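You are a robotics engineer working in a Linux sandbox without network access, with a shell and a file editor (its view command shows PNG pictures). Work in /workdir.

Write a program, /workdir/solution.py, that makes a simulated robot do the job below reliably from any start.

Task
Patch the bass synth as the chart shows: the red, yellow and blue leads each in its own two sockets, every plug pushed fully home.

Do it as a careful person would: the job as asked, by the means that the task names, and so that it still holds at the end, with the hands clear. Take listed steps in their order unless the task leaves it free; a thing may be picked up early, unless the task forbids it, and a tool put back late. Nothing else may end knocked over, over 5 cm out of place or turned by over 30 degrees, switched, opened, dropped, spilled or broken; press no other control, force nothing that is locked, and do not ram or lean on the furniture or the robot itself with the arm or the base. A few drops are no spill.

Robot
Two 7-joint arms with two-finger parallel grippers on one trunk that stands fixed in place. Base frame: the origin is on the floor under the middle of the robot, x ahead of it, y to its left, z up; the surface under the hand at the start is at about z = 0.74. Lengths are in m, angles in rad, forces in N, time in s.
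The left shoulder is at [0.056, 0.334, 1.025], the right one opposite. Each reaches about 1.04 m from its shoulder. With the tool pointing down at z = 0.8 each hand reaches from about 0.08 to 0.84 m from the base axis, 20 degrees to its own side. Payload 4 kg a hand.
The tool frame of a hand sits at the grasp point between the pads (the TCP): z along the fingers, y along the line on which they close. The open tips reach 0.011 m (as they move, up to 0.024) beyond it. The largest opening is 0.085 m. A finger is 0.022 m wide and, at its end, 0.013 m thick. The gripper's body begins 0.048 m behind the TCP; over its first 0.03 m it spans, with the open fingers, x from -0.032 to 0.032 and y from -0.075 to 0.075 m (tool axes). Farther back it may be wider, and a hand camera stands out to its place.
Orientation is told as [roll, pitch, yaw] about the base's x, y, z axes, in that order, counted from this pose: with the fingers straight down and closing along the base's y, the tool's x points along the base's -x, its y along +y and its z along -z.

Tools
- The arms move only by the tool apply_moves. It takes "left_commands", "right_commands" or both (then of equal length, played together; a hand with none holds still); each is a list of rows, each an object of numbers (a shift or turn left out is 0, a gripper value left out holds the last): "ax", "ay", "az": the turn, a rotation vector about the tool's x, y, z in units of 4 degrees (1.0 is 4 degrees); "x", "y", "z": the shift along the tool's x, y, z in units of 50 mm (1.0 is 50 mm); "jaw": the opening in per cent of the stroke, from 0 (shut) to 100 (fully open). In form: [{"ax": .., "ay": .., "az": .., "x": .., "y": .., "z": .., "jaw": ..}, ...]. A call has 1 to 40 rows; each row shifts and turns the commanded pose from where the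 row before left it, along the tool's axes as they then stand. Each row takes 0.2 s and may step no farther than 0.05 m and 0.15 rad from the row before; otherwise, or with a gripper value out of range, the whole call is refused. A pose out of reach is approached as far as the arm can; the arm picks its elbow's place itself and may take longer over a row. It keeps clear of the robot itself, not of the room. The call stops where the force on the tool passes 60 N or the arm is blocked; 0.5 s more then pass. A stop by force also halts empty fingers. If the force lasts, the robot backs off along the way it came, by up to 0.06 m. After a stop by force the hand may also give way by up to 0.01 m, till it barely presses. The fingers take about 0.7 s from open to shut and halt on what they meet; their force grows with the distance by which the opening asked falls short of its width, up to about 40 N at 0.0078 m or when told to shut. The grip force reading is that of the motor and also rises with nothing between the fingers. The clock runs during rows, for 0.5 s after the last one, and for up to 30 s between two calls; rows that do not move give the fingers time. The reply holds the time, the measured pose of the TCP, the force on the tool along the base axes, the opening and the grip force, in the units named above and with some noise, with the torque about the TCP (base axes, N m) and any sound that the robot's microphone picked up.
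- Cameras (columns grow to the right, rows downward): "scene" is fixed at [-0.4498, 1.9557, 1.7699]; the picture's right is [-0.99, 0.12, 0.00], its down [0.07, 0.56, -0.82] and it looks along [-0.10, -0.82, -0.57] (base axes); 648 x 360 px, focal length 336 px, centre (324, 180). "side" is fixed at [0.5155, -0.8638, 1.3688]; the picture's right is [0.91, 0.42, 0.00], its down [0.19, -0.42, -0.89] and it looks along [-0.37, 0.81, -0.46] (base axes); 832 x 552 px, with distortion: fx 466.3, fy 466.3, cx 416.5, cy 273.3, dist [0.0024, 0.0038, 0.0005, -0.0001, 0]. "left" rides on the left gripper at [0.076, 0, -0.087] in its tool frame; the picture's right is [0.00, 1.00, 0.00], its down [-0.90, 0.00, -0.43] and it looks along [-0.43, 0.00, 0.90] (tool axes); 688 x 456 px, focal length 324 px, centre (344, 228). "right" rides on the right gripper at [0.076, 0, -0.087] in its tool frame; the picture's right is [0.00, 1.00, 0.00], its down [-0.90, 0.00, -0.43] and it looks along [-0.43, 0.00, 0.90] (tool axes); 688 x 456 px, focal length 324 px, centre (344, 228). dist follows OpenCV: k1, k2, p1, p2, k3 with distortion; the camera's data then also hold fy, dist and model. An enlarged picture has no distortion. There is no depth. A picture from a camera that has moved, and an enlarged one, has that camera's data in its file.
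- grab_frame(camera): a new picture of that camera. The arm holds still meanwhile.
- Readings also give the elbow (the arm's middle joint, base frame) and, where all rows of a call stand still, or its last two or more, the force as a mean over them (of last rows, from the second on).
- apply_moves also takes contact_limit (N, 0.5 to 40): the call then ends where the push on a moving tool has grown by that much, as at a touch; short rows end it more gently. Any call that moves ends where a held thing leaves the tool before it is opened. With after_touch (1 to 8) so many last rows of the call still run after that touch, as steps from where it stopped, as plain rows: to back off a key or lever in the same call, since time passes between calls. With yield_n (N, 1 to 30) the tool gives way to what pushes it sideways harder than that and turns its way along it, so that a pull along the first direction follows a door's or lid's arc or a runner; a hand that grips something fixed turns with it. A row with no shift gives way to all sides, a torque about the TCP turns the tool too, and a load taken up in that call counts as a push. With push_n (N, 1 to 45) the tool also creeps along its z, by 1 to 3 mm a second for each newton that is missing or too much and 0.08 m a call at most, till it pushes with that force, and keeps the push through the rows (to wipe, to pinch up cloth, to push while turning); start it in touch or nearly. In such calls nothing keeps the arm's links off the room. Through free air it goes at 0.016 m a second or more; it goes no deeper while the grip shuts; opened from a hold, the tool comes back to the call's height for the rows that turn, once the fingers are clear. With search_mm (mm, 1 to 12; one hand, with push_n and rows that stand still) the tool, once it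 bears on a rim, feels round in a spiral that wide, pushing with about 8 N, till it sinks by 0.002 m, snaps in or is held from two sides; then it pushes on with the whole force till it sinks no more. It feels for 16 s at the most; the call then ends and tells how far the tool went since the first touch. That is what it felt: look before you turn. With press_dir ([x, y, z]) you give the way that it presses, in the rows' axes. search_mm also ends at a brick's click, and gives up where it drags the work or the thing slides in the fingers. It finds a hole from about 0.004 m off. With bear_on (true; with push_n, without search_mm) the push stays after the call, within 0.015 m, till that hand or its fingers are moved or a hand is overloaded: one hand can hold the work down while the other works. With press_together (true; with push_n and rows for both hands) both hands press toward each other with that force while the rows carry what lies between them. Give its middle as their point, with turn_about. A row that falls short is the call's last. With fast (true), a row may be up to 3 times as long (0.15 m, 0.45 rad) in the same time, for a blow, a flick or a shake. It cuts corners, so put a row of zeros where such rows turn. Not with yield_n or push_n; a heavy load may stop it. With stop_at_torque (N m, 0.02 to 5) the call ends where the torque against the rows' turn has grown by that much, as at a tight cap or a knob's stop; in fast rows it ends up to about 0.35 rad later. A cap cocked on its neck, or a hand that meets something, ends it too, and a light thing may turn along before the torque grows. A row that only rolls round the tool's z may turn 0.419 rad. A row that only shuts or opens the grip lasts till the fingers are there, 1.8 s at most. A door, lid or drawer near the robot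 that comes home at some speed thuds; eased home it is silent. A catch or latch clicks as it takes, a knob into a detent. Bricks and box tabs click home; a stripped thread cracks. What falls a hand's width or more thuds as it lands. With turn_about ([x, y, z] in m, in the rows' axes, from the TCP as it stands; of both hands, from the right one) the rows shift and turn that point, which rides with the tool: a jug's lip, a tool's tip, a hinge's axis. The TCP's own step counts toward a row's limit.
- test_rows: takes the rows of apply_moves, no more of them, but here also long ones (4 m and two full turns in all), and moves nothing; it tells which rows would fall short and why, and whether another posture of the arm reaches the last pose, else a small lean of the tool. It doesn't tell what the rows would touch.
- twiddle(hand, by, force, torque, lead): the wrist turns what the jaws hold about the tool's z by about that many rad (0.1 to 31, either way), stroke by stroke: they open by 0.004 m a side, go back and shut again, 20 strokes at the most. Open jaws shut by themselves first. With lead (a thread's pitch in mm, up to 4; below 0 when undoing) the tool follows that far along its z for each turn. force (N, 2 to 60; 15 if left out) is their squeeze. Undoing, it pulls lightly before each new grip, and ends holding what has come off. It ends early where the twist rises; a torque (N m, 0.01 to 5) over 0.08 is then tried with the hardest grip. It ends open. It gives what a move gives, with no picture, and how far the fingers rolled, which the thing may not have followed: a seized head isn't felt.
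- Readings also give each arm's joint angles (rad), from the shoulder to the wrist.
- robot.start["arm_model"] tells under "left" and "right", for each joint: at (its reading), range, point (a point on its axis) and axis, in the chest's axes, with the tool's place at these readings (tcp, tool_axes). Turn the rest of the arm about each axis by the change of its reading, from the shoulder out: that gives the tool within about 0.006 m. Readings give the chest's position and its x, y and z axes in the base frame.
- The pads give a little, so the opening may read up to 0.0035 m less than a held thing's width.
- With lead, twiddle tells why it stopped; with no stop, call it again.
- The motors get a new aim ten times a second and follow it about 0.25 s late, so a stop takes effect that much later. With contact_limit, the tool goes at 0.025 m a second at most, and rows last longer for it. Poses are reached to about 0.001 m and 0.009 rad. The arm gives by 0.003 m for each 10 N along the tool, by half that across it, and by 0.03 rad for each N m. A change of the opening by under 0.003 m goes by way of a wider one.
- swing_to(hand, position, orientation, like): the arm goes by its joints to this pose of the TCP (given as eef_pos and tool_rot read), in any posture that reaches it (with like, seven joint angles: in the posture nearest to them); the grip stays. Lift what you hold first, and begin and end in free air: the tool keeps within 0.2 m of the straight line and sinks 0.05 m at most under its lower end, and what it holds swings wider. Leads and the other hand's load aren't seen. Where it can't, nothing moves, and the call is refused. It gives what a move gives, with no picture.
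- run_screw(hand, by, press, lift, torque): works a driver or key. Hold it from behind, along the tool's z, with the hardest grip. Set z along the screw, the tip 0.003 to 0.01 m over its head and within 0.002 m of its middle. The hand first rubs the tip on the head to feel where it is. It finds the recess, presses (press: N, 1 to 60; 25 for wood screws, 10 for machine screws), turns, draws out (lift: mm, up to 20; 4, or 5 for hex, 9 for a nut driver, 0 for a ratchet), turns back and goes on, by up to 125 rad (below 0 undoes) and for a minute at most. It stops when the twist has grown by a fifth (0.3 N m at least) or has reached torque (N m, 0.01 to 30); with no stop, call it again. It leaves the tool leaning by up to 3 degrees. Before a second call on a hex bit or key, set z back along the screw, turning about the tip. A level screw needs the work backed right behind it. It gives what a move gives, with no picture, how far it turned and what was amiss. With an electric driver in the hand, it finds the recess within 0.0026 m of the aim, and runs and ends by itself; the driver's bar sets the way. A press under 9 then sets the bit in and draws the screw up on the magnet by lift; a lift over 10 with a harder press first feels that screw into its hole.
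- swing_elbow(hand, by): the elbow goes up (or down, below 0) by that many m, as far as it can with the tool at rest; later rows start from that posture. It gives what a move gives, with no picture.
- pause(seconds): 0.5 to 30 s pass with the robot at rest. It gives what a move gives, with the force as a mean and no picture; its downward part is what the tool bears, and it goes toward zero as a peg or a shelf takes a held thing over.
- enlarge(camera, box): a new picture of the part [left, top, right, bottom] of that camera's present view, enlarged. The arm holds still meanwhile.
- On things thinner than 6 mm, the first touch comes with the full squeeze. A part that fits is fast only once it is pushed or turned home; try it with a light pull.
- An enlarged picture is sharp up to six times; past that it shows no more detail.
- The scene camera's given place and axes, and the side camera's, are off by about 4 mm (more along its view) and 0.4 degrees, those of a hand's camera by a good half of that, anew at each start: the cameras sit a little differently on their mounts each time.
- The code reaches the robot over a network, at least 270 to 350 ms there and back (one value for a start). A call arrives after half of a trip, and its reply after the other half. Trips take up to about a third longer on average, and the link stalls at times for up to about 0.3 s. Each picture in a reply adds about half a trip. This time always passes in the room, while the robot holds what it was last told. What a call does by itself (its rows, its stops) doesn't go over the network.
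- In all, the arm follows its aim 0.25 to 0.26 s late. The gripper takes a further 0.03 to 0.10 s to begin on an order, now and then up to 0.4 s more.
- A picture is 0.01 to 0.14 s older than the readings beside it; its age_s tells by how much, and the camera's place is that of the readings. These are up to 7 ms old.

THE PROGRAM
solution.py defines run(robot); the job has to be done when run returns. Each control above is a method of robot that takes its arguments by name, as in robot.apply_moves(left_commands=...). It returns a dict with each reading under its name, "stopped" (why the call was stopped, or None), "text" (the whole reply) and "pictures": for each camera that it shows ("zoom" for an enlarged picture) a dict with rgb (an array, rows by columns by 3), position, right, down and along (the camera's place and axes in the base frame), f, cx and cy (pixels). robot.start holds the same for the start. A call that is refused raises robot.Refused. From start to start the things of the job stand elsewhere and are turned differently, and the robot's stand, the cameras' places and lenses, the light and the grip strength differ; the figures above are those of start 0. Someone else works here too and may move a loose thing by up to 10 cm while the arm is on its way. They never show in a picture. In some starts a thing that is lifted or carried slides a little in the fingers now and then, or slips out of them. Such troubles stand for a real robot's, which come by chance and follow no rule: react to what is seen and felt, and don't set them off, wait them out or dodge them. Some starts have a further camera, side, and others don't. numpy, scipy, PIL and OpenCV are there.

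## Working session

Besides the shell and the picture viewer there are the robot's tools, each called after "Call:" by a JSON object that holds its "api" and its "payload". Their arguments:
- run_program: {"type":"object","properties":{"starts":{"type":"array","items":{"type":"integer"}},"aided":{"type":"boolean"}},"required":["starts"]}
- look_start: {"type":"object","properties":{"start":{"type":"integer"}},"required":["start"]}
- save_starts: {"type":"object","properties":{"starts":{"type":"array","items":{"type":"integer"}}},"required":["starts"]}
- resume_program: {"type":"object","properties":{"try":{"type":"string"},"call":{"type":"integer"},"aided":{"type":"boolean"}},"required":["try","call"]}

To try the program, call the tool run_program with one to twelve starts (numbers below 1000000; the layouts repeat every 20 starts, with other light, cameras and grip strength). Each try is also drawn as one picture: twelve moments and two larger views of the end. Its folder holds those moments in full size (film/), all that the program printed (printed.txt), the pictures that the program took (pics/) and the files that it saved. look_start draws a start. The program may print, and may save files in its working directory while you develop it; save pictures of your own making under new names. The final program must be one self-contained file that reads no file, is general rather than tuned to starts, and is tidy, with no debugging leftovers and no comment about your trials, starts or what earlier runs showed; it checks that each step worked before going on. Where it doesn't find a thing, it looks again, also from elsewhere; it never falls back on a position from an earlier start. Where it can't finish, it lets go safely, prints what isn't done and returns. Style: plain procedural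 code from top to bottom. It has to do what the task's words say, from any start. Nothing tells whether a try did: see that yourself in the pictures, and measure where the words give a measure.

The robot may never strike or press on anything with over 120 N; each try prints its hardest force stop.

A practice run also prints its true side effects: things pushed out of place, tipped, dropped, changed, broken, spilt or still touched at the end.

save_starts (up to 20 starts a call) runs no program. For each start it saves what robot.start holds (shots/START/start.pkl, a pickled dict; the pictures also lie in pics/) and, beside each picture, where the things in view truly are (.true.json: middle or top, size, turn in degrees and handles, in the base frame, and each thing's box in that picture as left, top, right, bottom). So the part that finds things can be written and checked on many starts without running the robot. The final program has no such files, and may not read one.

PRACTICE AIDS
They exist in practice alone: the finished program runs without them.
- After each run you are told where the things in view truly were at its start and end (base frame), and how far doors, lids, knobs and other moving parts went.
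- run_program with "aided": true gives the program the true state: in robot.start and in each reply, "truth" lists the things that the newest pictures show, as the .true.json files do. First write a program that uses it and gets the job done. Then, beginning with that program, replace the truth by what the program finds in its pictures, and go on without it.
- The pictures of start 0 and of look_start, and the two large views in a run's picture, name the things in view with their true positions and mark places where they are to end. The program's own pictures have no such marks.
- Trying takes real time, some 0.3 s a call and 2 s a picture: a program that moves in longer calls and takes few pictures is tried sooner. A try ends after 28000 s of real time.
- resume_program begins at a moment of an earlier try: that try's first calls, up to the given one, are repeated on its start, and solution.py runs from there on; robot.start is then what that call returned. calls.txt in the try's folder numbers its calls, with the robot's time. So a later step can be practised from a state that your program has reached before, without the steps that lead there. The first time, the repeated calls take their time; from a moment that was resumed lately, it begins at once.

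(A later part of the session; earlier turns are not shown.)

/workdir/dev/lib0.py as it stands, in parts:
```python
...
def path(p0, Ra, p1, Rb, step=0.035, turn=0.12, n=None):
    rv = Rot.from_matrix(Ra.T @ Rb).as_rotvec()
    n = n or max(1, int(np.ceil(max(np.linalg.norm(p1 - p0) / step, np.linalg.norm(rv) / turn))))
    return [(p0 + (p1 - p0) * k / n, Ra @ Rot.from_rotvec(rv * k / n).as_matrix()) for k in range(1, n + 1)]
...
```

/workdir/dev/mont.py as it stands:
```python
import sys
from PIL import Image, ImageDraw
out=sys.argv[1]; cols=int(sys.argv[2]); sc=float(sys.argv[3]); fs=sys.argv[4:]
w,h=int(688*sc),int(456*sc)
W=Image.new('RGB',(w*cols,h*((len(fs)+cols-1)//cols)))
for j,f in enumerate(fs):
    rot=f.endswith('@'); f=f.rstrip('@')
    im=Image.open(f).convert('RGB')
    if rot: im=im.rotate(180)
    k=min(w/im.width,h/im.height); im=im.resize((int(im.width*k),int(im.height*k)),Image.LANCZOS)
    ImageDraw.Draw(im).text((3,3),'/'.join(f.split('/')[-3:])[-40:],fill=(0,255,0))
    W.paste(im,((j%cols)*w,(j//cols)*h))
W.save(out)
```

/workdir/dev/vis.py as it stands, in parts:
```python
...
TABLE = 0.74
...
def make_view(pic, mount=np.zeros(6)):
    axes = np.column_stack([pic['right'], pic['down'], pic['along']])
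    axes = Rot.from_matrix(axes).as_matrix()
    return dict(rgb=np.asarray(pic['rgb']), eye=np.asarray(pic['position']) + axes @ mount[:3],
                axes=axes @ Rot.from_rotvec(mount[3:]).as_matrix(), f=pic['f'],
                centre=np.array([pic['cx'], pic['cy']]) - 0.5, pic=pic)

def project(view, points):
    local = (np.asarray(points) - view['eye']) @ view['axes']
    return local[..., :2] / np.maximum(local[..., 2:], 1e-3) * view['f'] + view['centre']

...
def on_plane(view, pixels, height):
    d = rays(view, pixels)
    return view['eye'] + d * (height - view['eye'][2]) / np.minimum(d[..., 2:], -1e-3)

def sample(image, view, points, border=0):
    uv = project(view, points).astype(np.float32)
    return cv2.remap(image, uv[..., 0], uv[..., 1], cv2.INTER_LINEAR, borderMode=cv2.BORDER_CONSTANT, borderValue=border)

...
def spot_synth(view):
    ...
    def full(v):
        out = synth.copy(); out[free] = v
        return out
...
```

View /tmp/m.png

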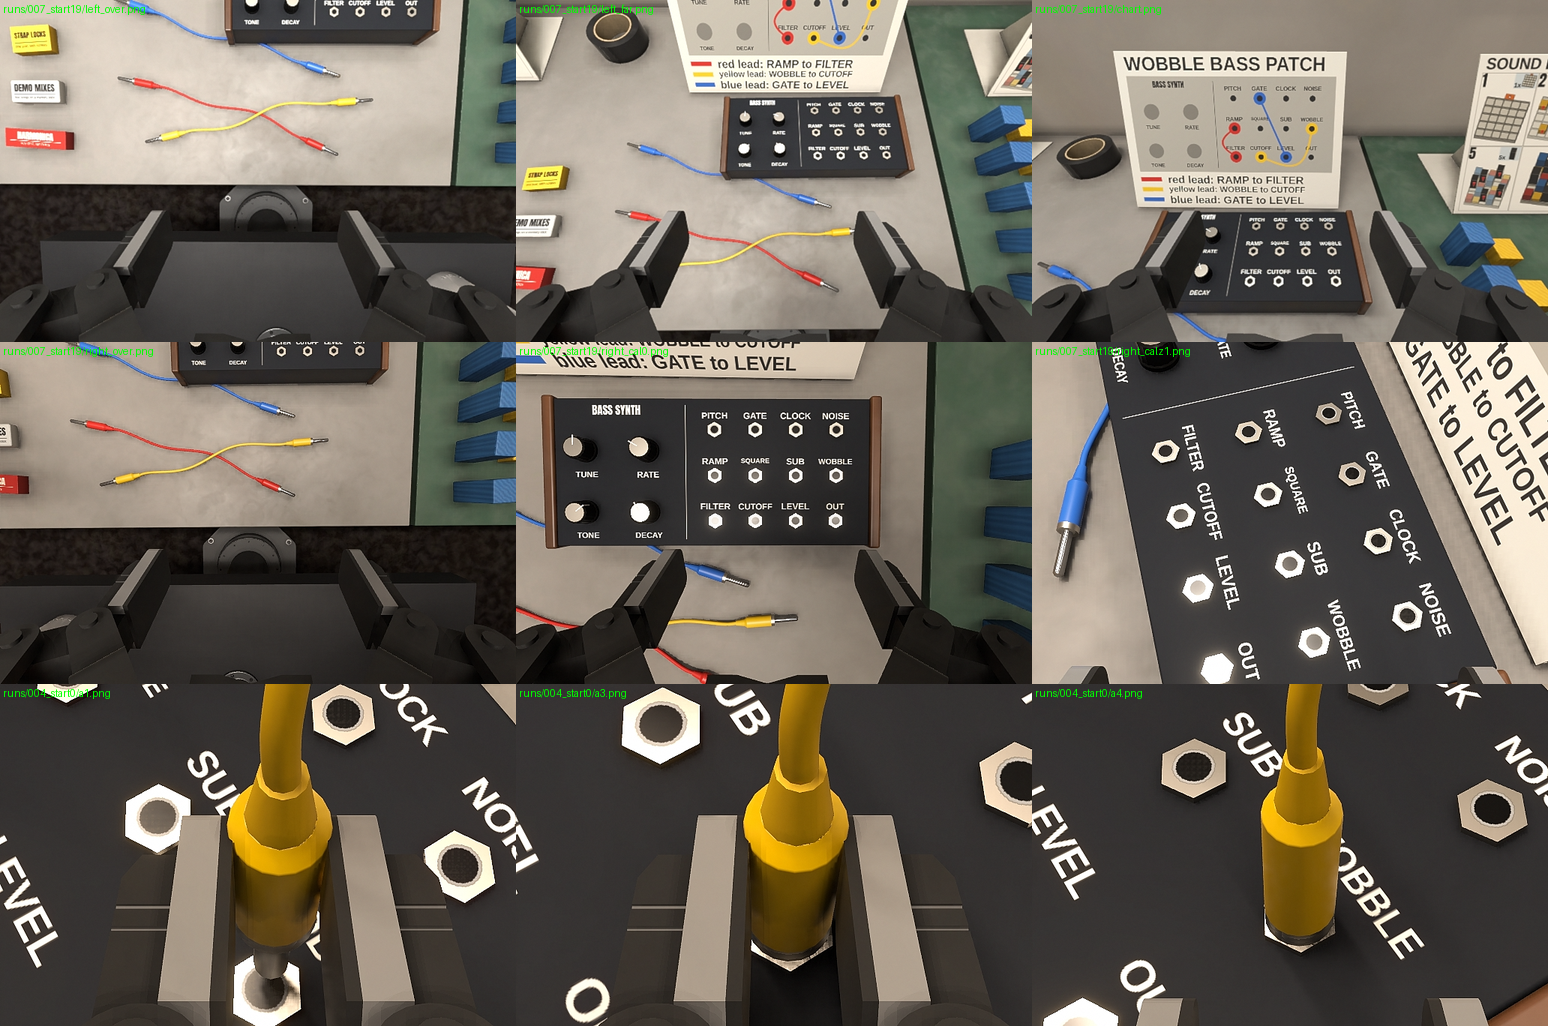

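```bash
cd /workdir && python - <<'E'
import json,glob
for f in glob.glob('shots/3/pics/*left*.true.json'):
    for t in json.load(open(f))['things']: print(t)
E
cat > dev/plug.py <<'E'
from vis import *
from scipy.ndimage import map_coordinates
COLOURS = ('red', 'yellow', 'blue')
RADIUS = 0.0064
FRONT, REAR, MIDDLE = 0.034, 0.062, 0.050

def unit(v):
    return v / np.maximum(np.linalg.norm(v, axis=-1, keepdims=True), 1e-9)

def table_grey(view):
    x, y = np.meshgrid(np.arange(0.25, 0.45, 0.004), np.arange(-0.25, 0.35, 0.004))
    seen = sample(view['rgb'], view, np.dstack([x, y, np.full_like(x, TABLE)])).reshape(-1, 3).astype(float)
    seen = seen[(seen.min(1) > 50) & (seen.max(1) < 250) & (seen.min(1) > 0.55 * seen.max(1))]
    grey = np.median(seen / seen.mean(1, keepdims=True), 0) if len(seen) > 100 else np.ones(3)
    return grey

def colour_mask(view, colour, scale=1):
    smooth = cv2.GaussianBlur(view['rgb'].astype(np.float32), (0, 0), 0.7) / view['grey'].astype(np.float32)
    r, g, b = cv2.split(cv2.resize(smooth, None, fx=scale, fy=scale, interpolation=cv2.INTER_CUBIC))
    level = np.maximum(np.maximum(r, g), b) + 25
    if colour == 'red':
        return (r - np.maximum(g, b)) / level > 0.31
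    if colour == 'yellow':
        return (np.minimum(r, g) - b) / level > 0.24
    return np.minimum(b - r, 2 * (b - g)) / level > 0.31

def edge_map(view, colour, distance):
    """Adds the signed distance, in pixels, to the edge of this colour; it is positive inside."""
    scale = 2 if view['f'] / distance < 2000 else 1
    mask = colour_mask(view, colour, scale).astype(np.uint8)
    size = 2 * int(0.0017 * scale * view['f'] / distance) + 1
    mask = cv2.morphologyEx(mask, cv2.MORPH_CLOSE, cv2.getStructuringElement(cv2.MORPH_ELLIPSE, (size, size)))
    inside, outside = (cv2.distanceTransform(m, cv2.DIST_L2, 5) for m in (mask, 1 - mask))
    signed = cv2.GaussianBlur(np.where(mask, inside - 0.5, 0.5 - np.minimum(outside, 200)), (0, 0), 0.8) / scale
    return dict(view, edges=cv2.resize(signed, view['rgb'].shape[1::-1], interpolation=cv2.INTER_AREA), distance=distance)

def outline(plug, eye):
    """Points on the edge of a plug's coloured part as seen from eye, and which of them show."""
    middle, axis = plug[..., None, 0, :], plug[..., None, 1, :]
    along = np.sum((eye - middle) * axis, -1) - MIDDLE
    across = eye - middle - axis * (along + MIDDLE)[..., None]
    off = np.maximum(np.linalg.norm(across, axis=-1), 0.01)
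    side = np.arccos(RADIUS / off)
    shoulder = np.arccos(np.clip((RADIUS + 0.667 * (along + REAR)) / off, -0.72, 0.72))
    relief = np.array([0.069, 0.073, 0.077])
    thick = 0.0042 - 0.1 * (relief - 0.065)
    place = np.concatenate([np.linspace(0.036, 0.060, 7), [FRONT] * 4, [REAR] * 3, relief])
    radius = np.concatenate([[RADIUS] * 14, thick])
    angle = np.concatenate([side * np.ones(7), side * np.array([0.1, 0.3, 0.5, 0.7]),
                            side + (shoulder - side) * np.array([0.4, 0.7, 1.0]),
                            np.arccos(np.clip((thick + 0.1 * (along + relief)) / off, -1, 1))], -1)
    shown = (place <= REAR) | (np.hypot(radius, (place - REAR) * off / np.maximum(np.abs(along + place), 1e-3)) > 1.1 * RADIUS)
    near = middle + axis * (MIDDLE - place)[:, None] + unit(across) * (radius * np.cos(angle))[..., None]
    wide = np.cross(axis, unit(across)) * (radius * np.sin(angle))[..., None]
    return np.concatenate([near + wide, near - wide], -2), np.concatenate([shown, shown], -1)

def misfit(view, plug):
    """How far each outline point lies off the colour's edge, in units of the expected error."""
    points, shown = outline(plug, view['eye'])
    uv = project(view, points)
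    pixel = np.maximum((points - view['eye']) @ view['axes'][:, 2], 0.02) / view['f']
    off = map_coordinates(view['edges'], [uv[..., 1], uv[..., 0]], order=1, cval=-200) * pixel
    return off / np.hypot(0.0003, 0.6 * pixel), shown

def agreement(views, plug, leeway=1.6):
    scores = []
    for view in views:
        off, shown = misfit(view, plug)
        scores.append(np.sum(shown / (1 + (off / leeway) ** 4), -1) / np.sum(shown, -1))
    return np.mean(scores, 0)

def fit_plug(views, start, expected=None, stiffness=np.zeros((2, 3, 3))):
    """Least-squares pose of a plug; stiffness ties its middle and its axis to the expected ones."""
    expected = start if expected is None else expected
    plug = start
    for scale in (3.0, 1.0):
        shown = [misfit(view, plug)[1] for view in views]
        turn = np.linalg.svd(plug[1:])[2][1:]
        def posed(v, base=plug):
            return np.array([base[0] + v[:3] * 0.001, unit(base[1] + v[3:] @ turn * 0.03)])
        def errors(v):
            trial = posed(v)
            ties = np.einsum('kij,kj->ki', stiffness, trial - expected).ravel()
            seen = np.concatenate([misfit(view, trial)[0] * use for view, use in zip(views, shown)])
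            return np.concatenate([np.sign(seen) * scale * np.sqrt(np.log1p((seen / scale) ** 2)), ties, v * 0.02])
        plug = posed(least_squares(lambda v: errors(v - 10), np.full(5, 10.0), diff_step=0.004, max_nfev=25, xtol=1e-4, ftol=1e-4).x - 10)
    return plug

def thick_spots(view):
    """Pixels where the colour is about as thick as a barrel, with that half thickness."""
    expected = RADIUS * view['f'] / view['distance']
    edges = view['edges']
    size = 2 * int(1.6 * expected) + 1
    top = cv2.dilate(edges, np.ones((size, size), np.uint8))
    ridge = (edges > 0.86 * top) & (edges > 0.5 * expected) & (edges < 1.8 * expected)
    count, labels, _, centres = cv2.connectedComponentsWithStats(ridge.astype(np.uint8))
    spots = [(centres[k], float(edges[labels == k].max())) for k in range(1, count)]
    return sorted(spots, key=lambda spot: abs(np.log(spot[1] / expected)))[:14]

def best_turn(views, middle, axes):
    trials = np.array([[middle + axis * shift, axis] for axis in axes for shift in (-0.006, 0, 0.006)])
    return trials[np.argmax(agreement(views, trials, 3.5))]

def lying_plugs(view, colour, height=TABLE + RADIUS):
    view = edge_map(view, colour, (view['eye'][2] - height) / -view['axes'][2, 2])
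    turns = np.radians(np.arange(0, 360, 10))
    level = np.column_stack([np.cos(turns), np.sin(turns), 0 * turns])
    flat = np.array([np.diag([0, 0, 2000.]), np.diag([0, 0, 60.])])
    found = []
    for pixel, _ in thick_spots(view):
        plug = best_turn([view], on_plane(view, pixel, height), level)
        if agreement([view], plug, 3.5) > 0.55:
            plug = fit_plug([view], plug, stiffness=flat)
            found.append((float(agreement([view], plug)), plug))
    return found
E
cat > dev/t_plug.py <<'E'
import sys,pickle,json,glob,time
sys.path.insert(0,'dev')
from plug import *
for i in range(20):
    s=pickle.load(open(f'shots/{i}/start.pkl','rb'))
    th={}
    for f in glob.glob(f'shots/{i}/pics/*.true.json'):
        for t in json.load(open(f))['things']:
            if t['name']=='patch plug': th[tuple(t['centre'])]=t
    C=np.array(list(th))
    for h in ('left','right'):
        v=make_view(s['pictures'][h]); v['grey']=table_grey(v); t=time.time(); out=[]
        im=v['rgb'].copy(); im=cv2.resize(im,None,fx=2,fy=2)
        for c in COLOURS:
            for sc,p in lying_plugs(v,c):
                ctr=p[0]+p[1]*0.011; d=np.linalg.norm(C-ctr,axis=1)
                out.append(f"{c[0]}{sc:.2f}:{d.min()*1000:.0f}" if d.min()<0.02 else f"[{c[0]}{sc:.2f}]")
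                for u in project(v,outline(p,v['eye'])[0]): cv2.circle(im,tuple(int(k) for k in np.round(u*2+0.5)),1,(0,255,0) if sc>0.7 else (255,0,255),-1)
        cv2.imwrite(f'/tmp/p{i}{h}.png',im[:,:,::-1])
        print(i,h,f'{time.time()-t:.1f}',*out)
E
python dev/t_plug.py
```

```text
{'name': 'patch lead', 'centre': [0.366, 0.061, 0.743], 'corners': [[0.363, 0.2, 0.747], [0.372, -0.078, 0.747], [0.372, -0.078, 0.747], [0.363, 0.2, 0.747]], 'top_z': 0.747, 'box': [127, 72, 372, 99]}
{'name': 'patch plug', 'centre': [0.362, 0.237, 0.747], 'size': [0.013, 0.013, 0.078], 'yaw': -179.0, 'tilt': 90, 'foot_top_z': [0.74, 0.753], 'box': [372, 76, 442, 89]}
{'name': 'patch plug', 'centre': [0.374, -0.115, 0.747], 'size': [0.013, 0.013, 0.078], 'yaw': 3.0, 'tilt': 90, 'foot_top_z': [0.74, 0.753], 'box': [60, 87, 130, 101]}
{'name': 'patch lead', 'centre': [0.396, -0.05, 0.743], 'corners': [[0.373, -0.187, 0.747], [0.373, -0.187, 0.747], [0.414, 0.088, 0.747], [0.414, 0.088, 0.747]], 'top_z': 0.747, 'box': [31, 92, 275, 132]}
{'name': 'patch plug', 'centre': [0.416, 0.125, 0.747], 'size': [0.013, 0.013, 0.078], 'yaw': -4.0, 'tilt': 90, 'foot_top_z': [0.74, 0.753], 'box': [275, 125, 341, 139]}
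{'name': 'patch plug', 'centre': [0.366, -0.224, 0.747], 'size': [0.013, 0.013, 0.078], 'yaw': 169.0, 'tilt': 90, 'foot_top_z': [0.74, 0.753], 'box': [0, 82, 34, 98]}
{'name': 'patch lead', 'centre': [0.46, 0.044, 0.743], 'corners': [[0.446, -0.095, 0.747], [0.446, -0.095, 0.747], [0.474, 0.182, 0.747], [0.474, 0.182, 0.747]], 'top_z': 0.747, 'box': [131, 156, 354, 181]}
{'name': 'patch plug', 'centre': [0.478, 0.219, 0.747], 'size': [0.013, 0.013, 0.078], 'yaw': -6.0, 'tilt': 90, 'foot_top_z': [0.74, 0.753], 'box': [354, 175, 415, 188]}
{'name': 'patch plug', 'centre': [0.442, -0.132, 0.747], 'size': [0.013, 0.013, 0.078], 'yaw': -6.0, 'tilt': 90, 'foot_top_z': [0.74, 0.753], 'box': [66, 149, 132, 162]}
{'name': 'bass synth tone knob', 'centre': [0.527, 0.099, 0.805], 'handles': [[0.527, 0.099, 0.807]], 'moves': 'turns', 'axis': [0.0, 0.0, -1.0], 'pivot': [0.527, 0.099, 0.796], 'now': 200.0, 'shut_open': [0.0, 300.0], 'box': [275, 226, 296, 249]}
{'name': 'bass synth decay knob', 'centre': [0.524, 0.037, 0.805], 'handles': [[0.524, 0.037, 0.807]], 'moves': 'turns', 'axis': [0.0, 0.0, -1.0], 'pivot': [0.524, 0.037, 0.796], 'now': 120.0, 'shut_open': [0.0, 300.0], 'box': [221, 224, 244, 247]}
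{'name': 'diffuser block', 'centre': [0.484, -0.427, 0.78], 'size': [0.038, 0.038, 0.08], 'yaw': -92.0, 'tilt': 0, 'foot_top_z': [0.74, 0.82]}
{'name': 'bass synth tune knob', 'centre': [0.589, 0.096, 0.805], 'handles': [[0.589, 0.096, 0.807]], 'moves': 'turns', 'axis': [0.0, 0.0, -1.0], 'pivot': [0.589, 0.096, 0.796], 'now': 150.0, 'shut_open': [0.0, 300.0], 'box': [277, 270, 298, 293]}
{'name': 'diffuser block', 'centre': [0.412, -0.426, 0.78], 'size': [0.038, 0.038, 0.08], 'yaw': -92.0, 'tilt': 0, 'foot_top_z': [0.74, 0.82]}
{'name': 'diffuser block', 'centre': [0.556, -0.425, 0.78], 'size': [0.038, 0.038, 0.08], 'yaw': -93.0, 'tilt': 0, 'foot_top_z': [0.74, 0.82]}
{'name': 'bass synth rate knob', 'centre': [0.586, 0.034, 0.805], 'handles': [[0.586, 0.034, 0.807]], 'moves': 'turns', 'axis': [0.0, 0.0, -1.0], 'pivot': [0.586, 0.034, 0.796], 'now': 90.0, 'shut_open': [0.0, 300.0], 'box': [227, 268, 249, 291]}
0 left 2.3 r0.97:2 [r0.60] [r0.51] [r0.62] [r0.62] [r0.62] [r0.62] y0.92:2 [y0.67] b1.00:1 b0.98:2 [b0.61] [b0.61]
0 right 2.4 [r0.61] [r0.63] [r0.59] [r0.74] [y0.73] [y0.59] [y0.64] [y0.56] [y0.50] [y0.64] [y0.64] [y0.77] [b0.57] [b0.58] [b0.59] [b0.60]
1 left 1.9 [r0.43] [r0.65] [r0.61] [r0.55] [r0.66] [r0.65] [r0.56] y0.86:3 y0.93:1 [y0.65] b1.00:2 b0.97:3 [b0.80]
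1 right 3.0 [r0.79] [r0.62] [r0.56] [r0.59] [r0.60] [r0.71] [r0.41] [r0.41] [r0.69] [r0.47] [y0.55] [y0.51] [y0.66] [y0.68] [y0.48] [y0.46] [y0.74] [b0.80] [b0.78] [b0.62] b1.00:2 [b0.52] [b0.60]
2 left 2.1 [r0.42] [r0.60] [r0.68] r0.97:3 [r0.68] [r0.58] [y0.83] y0.96:3 y0.75:4 [y0.62] [y0.57] b0.99:3 b1.00:3 [b0.75] [b0.65] [b0.64]
2 right 3.9 [r0.75] [r0.68] [r0.58] [r0.65] [r0.69] [r0.64] r0.98:1 r0.96:4 [r0.54] [r0.63] [r0.63] [r0.72] [y0.65] [y0.58] [y0.60] [y0.58] [y0.71] [y0.50] y0.96:1 y0.86:4 [y0.57] [y0.50] [y0.66] b0.99:2 b0.99:4 [b0.72] [b0.91] [b0.98] [b0.66] [b0.71] [b0.49] [b0.61]
3 left 3.7 [r0.49] r0.98:2 r0.99:1 [r0.55] [r0.55] [r0.56] [r0.61] [r0.40] [r0.62] [r0.43] [r0.56] [r0.43] [r0.54] [r0.56] y0.95:1 y0.65:9 [y0.63] [y0.62] [y0.59] [y0.60] [y0.48] b1.00:1 b0.96:3 [b0.63] [b0.80]
3 right 3.6 [r0.63] [r0.72] [r0.66] [r0.60] r0.97:3 [r0.52] [y0.51] [y0.55] y0.96:3 [y0.39] [y0.68] [b0.79] [b0.77] b0.99:2 [b0.74] [b0.53] [b0.65] [b0.60] [b0.36] [b0.55]
4 left 2.7 r0.99:3 r0.99:2 [r0.61] [r0.68] [r0.57] [r0.57] [r0.55] [r0.55] [r0.58] [r0.53] [r0.31] [r0.53] [r0.46] y0.96:2 y0.77:2 [y0.53] b0.99:2 b0.95:2
4 right 5.0 [r0.71] [r0.68] [r0.65] [r0.71] [r0.67] r0.99:1 [r0.58] [r0.59] [r0.71] [r0.70] [r0.62] [r0.40] [r0.78] [r0.71] [y0.73] [y0.64] [y0.68] [y0.58] [y0.51] [y0.57] [y0.51] [y0.78] y0.83:1 y0.92:2 [y0.66] [y0.63] [y0.66] [y0.56] b0.99:1 b0.99:1 [b0.70] [b0.89] [b0.79] [b0.74] [b0.54] [b0.59] [b0.50] [b0.65] [b0.51] [b0.51]
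5 left 2.7 r0.99:1 r0.96:2 [r0.64] [r0.67] [r0.41] [r0.56] [r0.66] [r0.55] [r0.72] [r0.46] [r0.64] [r0.58] [r0.47] [r0.81] y0.95:1 y0.82:1 [y0.80] [y0.69] [y0.71] [y0.75] b1.00:1 b0.99:2 [b0.73]
5 right 2.2 [r0.86] [r0.66] [r0.65] r0.98:2 [r0.61] [r0.45] [y0.58] [y0.59] y0.93:3 [y0.74] [y0.72] [y0.50] [b0.89] b1.00:3 [b0.86] [b0.55] [b0.69] [b0.62]
6 left 1.1 [r0.61] y0.92:3 [y0.62] b0.99:3 [b0.56] [b0.40]
6 right 3.0 [r0.68] [r0.60] [r0.64] [r0.70] [r0.56] [r0.60] [r0.67] [r0.74] [y0.55] [y0.52] [y0.63] [y0.57] y0.98:2 y0.64:9 [y0.41] [y0.71] [y0.50] b0.99:3 [b0.64] [b0.70] [b0.65] [b0.63] [b0.55] [b0.61]
7 left 2.5 [r0.52] r0.97:4 r0.99:1 [r0.52] [r0.53] [r0.53] [r0.64] [r0.58] [r0.64] [r0.58] [r0.58] [r0.58] [r0.58] y0.95:1 y0.88:4 [y0.79] [y0.64] [y0.66] [y0.76] b1.00:2 b0.98:5 [b0.70] [b0.66]
7 right 3.1 [r0.64] [r0.79] r0.98:3 [r0.60] [r0.61] [r0.50] [r0.63] [r0.63] [y0.56] [y0.57] [y0.66] [y0.55] [y0.49] [y0.42] y0.89:4 [y0.78] [b0.79] b0.99:5 [b0.43] [b0.84] [b0.70] [b0.69] [b0.77] [b0.82] [b0.70] [b0.60]
8 left 2.1 [r0.66] [r0.67] r0.93:5 [r0.60] [r0.66] [r0.67] [r0.67] [r0.44] [r0.38] y0.94:3 y0.77:7 [y0.61] b0.99:3 b0.97:5
8 right 3.3 [r0.64] [r0.68] [r0.89] [r0.57] [r0.56] [r0.34] [r0.50] [r0.57] [y0.60] [y0.56] [y0.52] [y0.71] [y0.47] [y0.64] [y0.55] [y0.53] y0.96:6 [y0.48] [y0.54] [b0.92] [b0.61] [b0.91] b0.99:6 [b0.61] [b0.49] [b0.66] [b0.61] [b0.63]
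9 left 2.3 r0.99:3 r0.98:3 [r0.56] [r0.57] [r0.53] [r0.63] [r0.57] [r0.47] [r0.67] [r0.47] [r0.44] [r0.76] [r0.48] [r0.57] y0.95:3 y0.50:12 [y0.57] b0.99:4 b0.98:4
9 right 1.9 [r0.90] [r0.49] [r0.59] [r0.57] [y0.56] [y0.79] y0.74:4 y0.93:2 [y0.57] [y0.61] [b0.92] b0.99:1 [b0.64] [b0.57] [b0.65]
10 left 2.5 r0.99:2 r0.98:1 [r0.61] [r0.41] [r0.76] [r0.70] [r0.65] [r0.58] [r0.67] y0.89:1 y0.75:1 [y0.66] [y0.70] [y0.77] [y0.78] b0.99:1 b0.99:1 [b0.65] [b0.67] [b0.64] [b0.69] [b0.62]
10 right 2.7 [r0.77] r0.98:4 [r0.37] r0.98:2 [r0.70] [r0.72] [r0.62] [r0.65] [y0.57] [y0.60] y0.96:3 y0.88:4 [y0.40] [y0.60] [y0.59] [y0.60] b0.99:5 b1.00:4 [b0.83] [b0.54] [b0.76] [b0.45] [b0.66] [b0.68] [b0.62] [b0.57] [b0.44]
11 left 0.6 [r0.59] [y0.65] b0.99:3
11 right 3.4 [r0.69] [r0.68] [r0.60] [r0.52] [r0.55] [r0.32] [r0.49] [r0.72] [r0.54] [y0.44] [y0.60] [y0.70] [y0.50] [y0.56] [y0.45] [y0.58] [y0.56] [y0.59] [y0.63] [y0.79] y0.95:2 y0.42:10 [y0.47] [b0.88] [b0.84] [b0.64] b0.99:2 [b0.62] [b0.51] [b0.62] [b0.44] [b0.61]
12 left 1.3 [r0.61] [r0.63] [r0.58] [r0.68] [r0.56] [r0.60] y0.94:1 y0.74:2 [y0.64] b0.99:1
12 right 3.8 [r0.65] [r0.63] [r0.64] [r0.64] [r0.50] [r0.62] [r0.64] [r0.56] [r0.55] [y0.73] [y0.61] [y0.60] [y0.52] [y0.70] [y0.61] [y0.55] y0.95:2 [y0.48] [y0.48] [y0.67] [y0.67] [y0.67] [b0.69] [b0.90] [b0.95] b1.00:2 b0.99:3 [b0.67] [b0.55] [b0.33] [b0.52]
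13 left 1.0 [r0.61] [y0.62] b0.97:2 b0.99:2 [b0.58] [b0.56]
13 right 2.9 [r0.76] [r0.70] [r0.59] [r0.59] [r0.58] [r0.53] [r0.63] [r0.64] r0.95:2 [r0.69] [y0.60] [y0.62] [y0.74] y0.98:1 [y0.60] y0.90:2 [y0.57] [b0.71] b0.81:5 [b0.89] [b0.96] b0.99:1 [b0.59] [b0.64] [b0.61]
14 left 2.9 r0.98:2 r0.99:1 [r0.58] [r0.43] [r0.58] [r0.66] [r0.69] [r0.58] [r0.69] [r0.36] [r0.49] [r0.45] [r0.36] y0.96:1 y0.80:1 [y0.68] [y0.61] [y0.64] [y0.29] [y0.47] b1.00:1 b0.98:1 [b0.67] [b0.64]
14 right 3.6 [r0.70] [r0.66] [r0.67] [r0.69] r0.98:5 [r0.59] [r0.61] [r0.49] [r0.64] [r0.81] [y0.68] [y0.62] [y0.55] [y0.71] [y0.54] [y0.70] [y0.52] [y0.76] y0.77:9 [y0.58] y0.85:3 [y0.87] [y0.46] b0.98:8 b0.99:4 [b0.82] [b0.81] [b0.84] [b0.79] [b0.54] [b0.60] [b0.68] [b0.66] [b0.61]
15 left 1.5 [r0.58] [r0.66] [r0.69] [r0.64] [r0.61] [r0.69] [r0.58] [y0.61] [b0.52]
15 right 2.8 [r0.69] [r0.66] [r0.66] [r0.61] [r0.55] r0.99:3 [r0.44] [r0.71] [r0.55] [y0.61] [y0.52] [y0.57] [y0.65] [y0.73] [y0.49] y0.94:2 y0.84:1 [y0.55] [y0.44] [y0.67] [b0.69] [b0.90] [b0.78] b1.00:2 b0.99:2 [b0.67] [b0.59] [b0.51] [b0.61]
16 left 2.0 [r0.42] [r0.28] [r0.58] [r0.58] [r0.35] [r0.39] [r0.50] [r0.63] [r0.45] [r0.45] y0.95:2 [y0.67] [y0.62] b0.99:2 b1.00:2 [b0.54]
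16 right 3.5 [r0.73] [r0.66] [r0.68] r0.99:2 [r0.38] [r0.55] r0.99:3 [r0.62] [r0.61] [r0.45] [r0.63] [r0.64] [y0.60] [y0.59] [y0.61] y0.96:3 y0.98:3 [y0.52] [y0.82] [y0.60] [y0.67] [y0.48] b1.00:2 b1.00:6 [b0.70] [b0.75] [b0.68] [b0.53] [b0.63] [b0.64]
17 left 1.9 r0.98:1 r0.92:2 [r0.58] [r0.57] [r0.61] [r0.61] y0.97:1 y0.89:2 [y0.62] [y0.59] [y0.68] [y0.59] b0.99:2 b0.96:2 [b0.69]
17 right 3.0 [r0.62] [r0.59] [r0.64] [r0.51] [r0.56] [r0.63] [r0.56] [r0.53] [r0.53] [y0.57] [y0.56] [y0.54] [y0.56] [y0.72] [y0.80] [y0.53] [y0.59] [b0.73] [b0.78] [b0.59] [b0.76] [b0.55] b0.99:4
18 left 2.7 [r0.53] [r0.52] r0.98:2 r0.99:3 [r0.54] [r0.57] [r0.56] [r0.62] [r0.65] [r0.47] [r0.61] y0.97:2 y0.90:4 [y0.61] [y0.66] [y0.64] b1.00:3 b0.99:4 [b0.66] [b0.64]
18 right 3.8 [r0.69] [r0.63] [r0.60] [r0.66] [r0.59] [r0.60] r0.78:5 r0.98:5 [r0.38] [r0.68] [y0.62] [y0.57] [y0.49] [y0.58] [y0.74] y0.93:5 [y0.50] [y0.66] y0.78:2 [y0.70] [y0.69] [y0.61] [y0.60] [y0.87] b0.99:3 b0.99:5 [b0.88] [b0.81] [b0.79] [b0.60] [b0.68] [b0.63] [b0.64]
19 left 1.8 r1.00:3 [r0.58] [r0.59] r0.99:4 [r0.51] [r0.54] [r0.52] [r0.82] [r0.51] [r0.40] [r0.47] [r0.47] y0.88:3 y0.97:3 [y0.66] b0.98:3 b0.99:3
19 right 2.4 [r0.57] [r0.59] [r0.73] [r0.55] y0.93:3 [y0.58] [y0.56] [y0.80] [y0.59] [y0.52] b0.99:2 [b0.60] [b0.45] [b0.57] [b0.60]
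```

```bash
cd /workdir && python - <<'E'
import cv2,numpy as np
a=cv2.imread('/tmp/p9left.png')[0:420,0:1000]; b=cv2.imread('/tmp/p2right.png')[0:912,0:1376]
b=cv2.resize(b,(1000,663))
cv2.imwrite('/tmp/m.png',np.vstack([a,b]))
E
```

```text
(no output)
```

View /tmp/m.png

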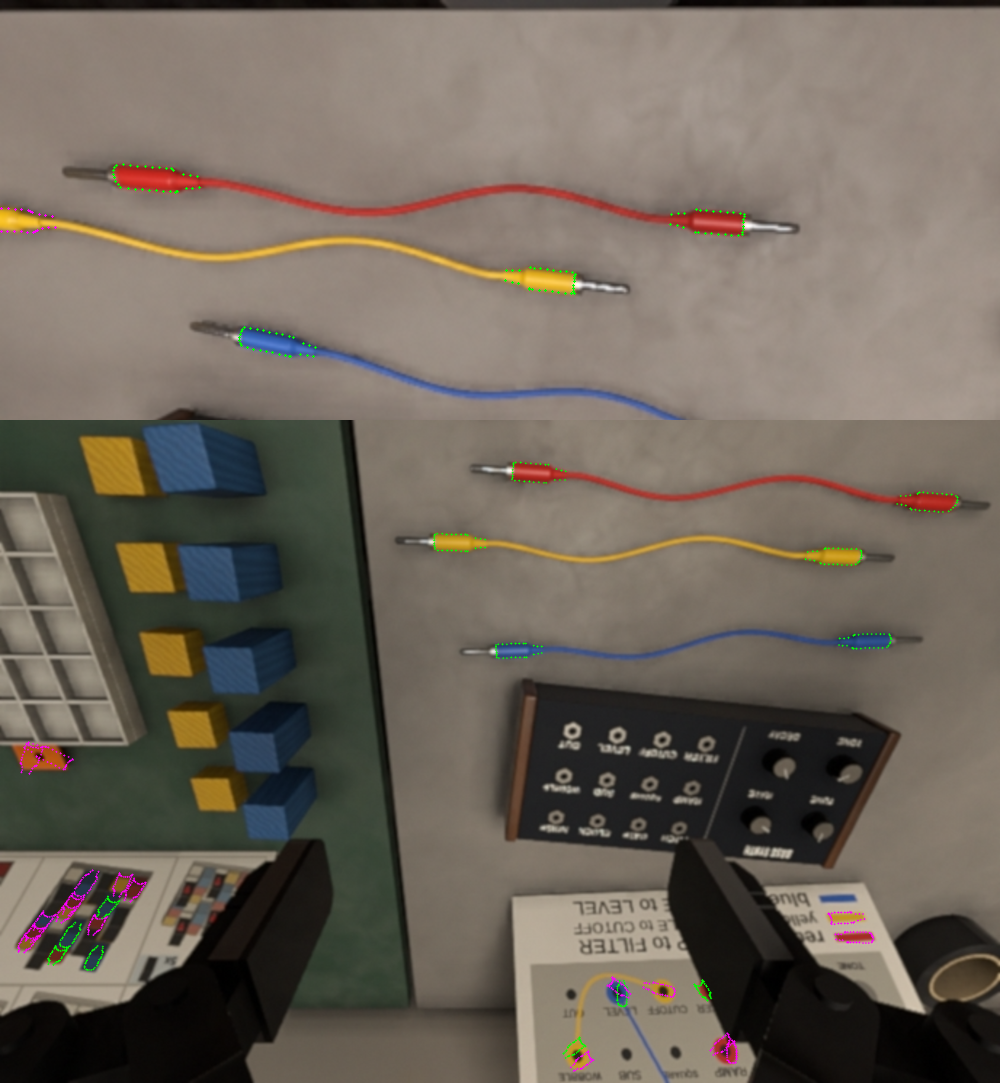

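```bash
cd /workdir && python - <<'E'
import pickle,json,glob,numpy as np
from scipy.spatial.transform import Rotation as Rot
for i in range(20):
    s=pickle.load(open(f'shots/{i}/start.pkl','rb'))
    th={}
    for f in glob.glob(f'shots/{i}/pics/*.true.json'):
        for t in json.load(open(f))['things']: th[(t['name'],tuple(t['centre']))]=t
    sy=[t for t in th.values() if t['name']=='bass synth']; ch=[t for t in th.values() if 'chart' in t['name'] and 'patch' in t['name']]
    o=[t for t in th.values() if not any(k in t['name'] for k in('patch','synth')) and 0.2<t['centre'][0]<0.85]
    L=min([t for t in o if t['centre'][1]>0],key=lambda t:t['centre'][1],default=None); Rr=max([t for t in o if t['centre'][1]<0],key=lambda t:t['centre'][1],default=None)
    P=np.array(s['left_eef_pos']); R=Rot.from_euler('xyz',s['left_tool_rot']).as_matrix()@np.diag([-1,1,-1.]); p=s['pictures']['left']
    pl=np.array([t['centre'] for t in th.values() if t['name']=='patch plug'])
    print(i,[(t['centre'][:2],t['yaw']) for t in sy],[(t['centre'],t.get('yaw')) for t in ch],L and (L['name'][:8],L['centre']),Rr and (Rr['name'][:8],Rr['centre']),np.round(R.T@(p['position']-P),3),round(p['f']),p['rgb'].shape[:2],s['left_eef_pos'],s['right_eef_pos'],pl[:,1].min(),pl[:,1].max())
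print(sorted({k[0] for k in th}))
E
```

```text
0 [([0.52, 0.05], -88.0)] [] None ('diffuser', [0.506, -0.325, 0.78]) [ 0.075  0.    -0.088] 324 (456, 688) [0.446, 0.3108, 1.0574] [0.5354, -0.0926, 1.005] -0.158 0.326
1 [] [] None ('diffuser', [0.506, -0.375, 0.78]) [ 0.076 -0.001 -0.087] 324 (456, 688) [0.4425, 0.1248, 1.105] [0.4747, -0.2651, 1.0037] -0.207 0.177
2 [([0.556, -0.03], -96.0)] [] None ('diffuser', [0.362, -0.426, 0.78]) [ 0.075 -0.    -0.087] 324 (456, 688) [0.4501, 0.0949, 1.1072] [0.4062, -0.2153, 1.1024] -0.265 0.151
3 [] [] None ('diffuser', [0.556, -0.425, 0.78]) [ 0.076 -0.    -0.087] 324 (456, 688) [0.4287, 0.1668, 1.0568] [0.4763, -0.262, 1.0333] -0.224 0.237
4 [] [] None ('diffuser', [0.412, -0.376, 0.78]) [ 0.076  0.001 -0.087] 324 (456, 688) [0.419, 0.189, 1.0839] [0.418, -0.1917, 1.1099] -0.21 0.316
5 [] [] None ('diffuser', [0.556, -0.425, 0.78]) [ 0.076 -0.001 -0.087] 324 (456, 688) [0.4351, 0.1488, 1.0906] [0.4864, -0.2429, 1.0279] -0.247 0.231
6 [([0.593, -0.014], -88.0)] [] None ('diffuser', [0.412, -0.426, 0.78]) [ 0.075 -0.    -0.087] 324 (456, 688) [0.5102, 0.1873, 1.001] [0.4715, -0.2704, 1.0465] -0.238 0.177
7 [] [] None ('diffuser', [0.606, -0.325, 0.78]) [ 0.076  0.001 -0.087] 324 (456, 688) [0.4224, 0.1815, 1.0962] [0.5017, -0.2091, 1.0375] -0.169 0.269
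8 [] [] None ('diffuser', [0.506, -0.375, 0.78]) [ 0.076  0.001 -0.087] 324 (456, 688) [0.4278, 0.1681, 1.0794] [0.4814, -0.2523, 1.0605] -0.211 0.197
9 [([0.609, -0.006], -101.0)] [] None ('diffuser', [0.556, -0.425, 0.78]) [ 0.076 -0.001 -0.087] 324 (456, 688) [0.4185, 0.1903, 1.0699] [0.4985, -0.2165, 1.0118] -0.238 0.25
10 [] [] None ('diffuser', [0.462, -0.376, 0.78]) [ 0.076 -0.    -0.087] 324 (456, 688) [0.4285, 0.1671, 1.0887] [0.4381, -0.139, 1.0711] -0.185 0.263
11 [([0.566, -0.016], -97.0)] [] None ('diffuser', [0.506, -0.375, 0.78]) [ 0.076  0.    -0.087] 324 (456, 688) [0.5058, 0.198, 1.0034] [0.4816, -0.2518, 1.0771] -0.215 0.226
12 [([0.531, 0.018], -93.0)] [] None ('diffuser', [0.362, -0.326, 0.78]) [ 0.075 -0.    -0.087] 324 (456, 688) [0.4703, 0.272, 1.0129] [0.4236, -0.1787, 1.0971] -0.168 0.306
13 [([0.562, -0.054], -95.0)] [] ('strap lo', [0.485, 0.44, 0.749]) None [ 0.076  0.    -0.087] 324 (456, 688) [0.5101, 0.1872, 1.0097] [0.4237, -0.1786, 1.0969] -0.161 0.264
14 [] [] None ('diffuser', [0.412, -0.376, 0.78]) [ 0.076 -0.    -0.087] 324 (456, 688) [0.4274, 0.1697, 1.0685] [0.4083, -0.2116, 1.0842] -0.209 0.259
15 [([0.525, -0.04], -96.0)] [] None ('diffuser', [0.362, -0.376, 0.78]) [ 0.076 -0.001 -0.087] 324 (456, 688) [0.5173, 0.1664, 1.0224] [0.4163, -0.1958, 1.073] -0.216 0.153
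16 [([0.61, 0.083], -85.0)] [] None ('diffuser', [0.412, -0.326, 0.78]) [ 0.076  0.    -0.087] 324 (456, 688) [0.4838, 0.2475, 1.0614] [0.4429, -0.124, 1.0896] -0.169 0.288
17 [] [] None ('diffuser', [0.506, -0.475, 0.78]) [ 0.076  0.001 -0.087] 324 (456, 688) [0.3759, 0.0171, 1.0042] [0.5, -0.3746, 1.0269] -0.27 0.096
18 [] [] None ('diffuser', [0.412, -0.326, 0.78]) [ 0.076 -0.001 -0.087] 324 (456, 688) [0.4247, 0.176, 1.09] [0.4353, -0.1476, 1.0856] -0.157 0.253
19 [([0.609, -0.077], -90.0)] [] None ('diffuser', [0.556, -0.425, 0.78]) [ 0.075 -0.001 -0.087] 324 (456, 688) [0.4103, 0.2078, 1.0982] [0.5114, -0.1838, 1.0075] -0.132 0.262
['bass synth', 'bass synth decay knob', 'bass synth rate knob', 'bass synth tone knob', 'bass synth tune knob', 'diffuser block', 'patch lead', 'patch plug']
```

```bash
cd /workdir && python - <<'E'
import pickle,json,glob,numpy as np,sys
sys.path.insert(0,'dev')
from vis import *
for i in range(20):
    s=pickle.load(open(f'shots/{i}/start.pkl','rb'))
    th={}
    for f in glob.glob(f'shots/{i}/pics/*.true.json'):
        for t in json.load(open(f))['things']: th[(t['name'],tuple(t['centre']))]=t
    ch=[(t['name'],t['centre'],t.get('yaw'),t.get('size')) for t in th.values() if 'chart' in t['name'] or 'card' in t['name']]
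    best=max((spot_synth(make_view(s['pictures'][h])) for h in('left','right')),key=lambda b:b[0])[1]
    print(i,np.round(best[:2],3),round(np.degrees(best[3])),ch)
E
python dev/mont.py /tmp/m.png 4 0.56 shots/{1,3,5,7,8,17,18,16}/pics/*right.png
```

```text
0 [0.522 0.05 ] 0 []
1 [0.549 0.034] -9 []
2 [ 0.555 -0.031] -6 []
3 [ 0.558 -0.035] -3 []
4 [0.566 0.   ] -6 []
5 [ 0.616 -0.026] 0 []
6 [ 0.589 -0.017] 3 []
7 [0.649 0.036] -12 []
8 [0.54 0.  ] 3 []
9 [ 0.61  -0.004] -12 []
10 [0.651 0.037] 6 []
11 [ 0.564 -0.017] -6 []
12 [0.533 0.014] -3 []
13 [ 0.56  -0.057] -6 []
14 [0.632 0.001] 3 []
15 [ 0.523 -0.043] -6 []
16 [0.608 0.08 ] 6 []
17 [ 0.532 -0.124] 0 []
18 [0.6   0.073] -12 []
19 [ 0.606 -0.082] 0 []
```

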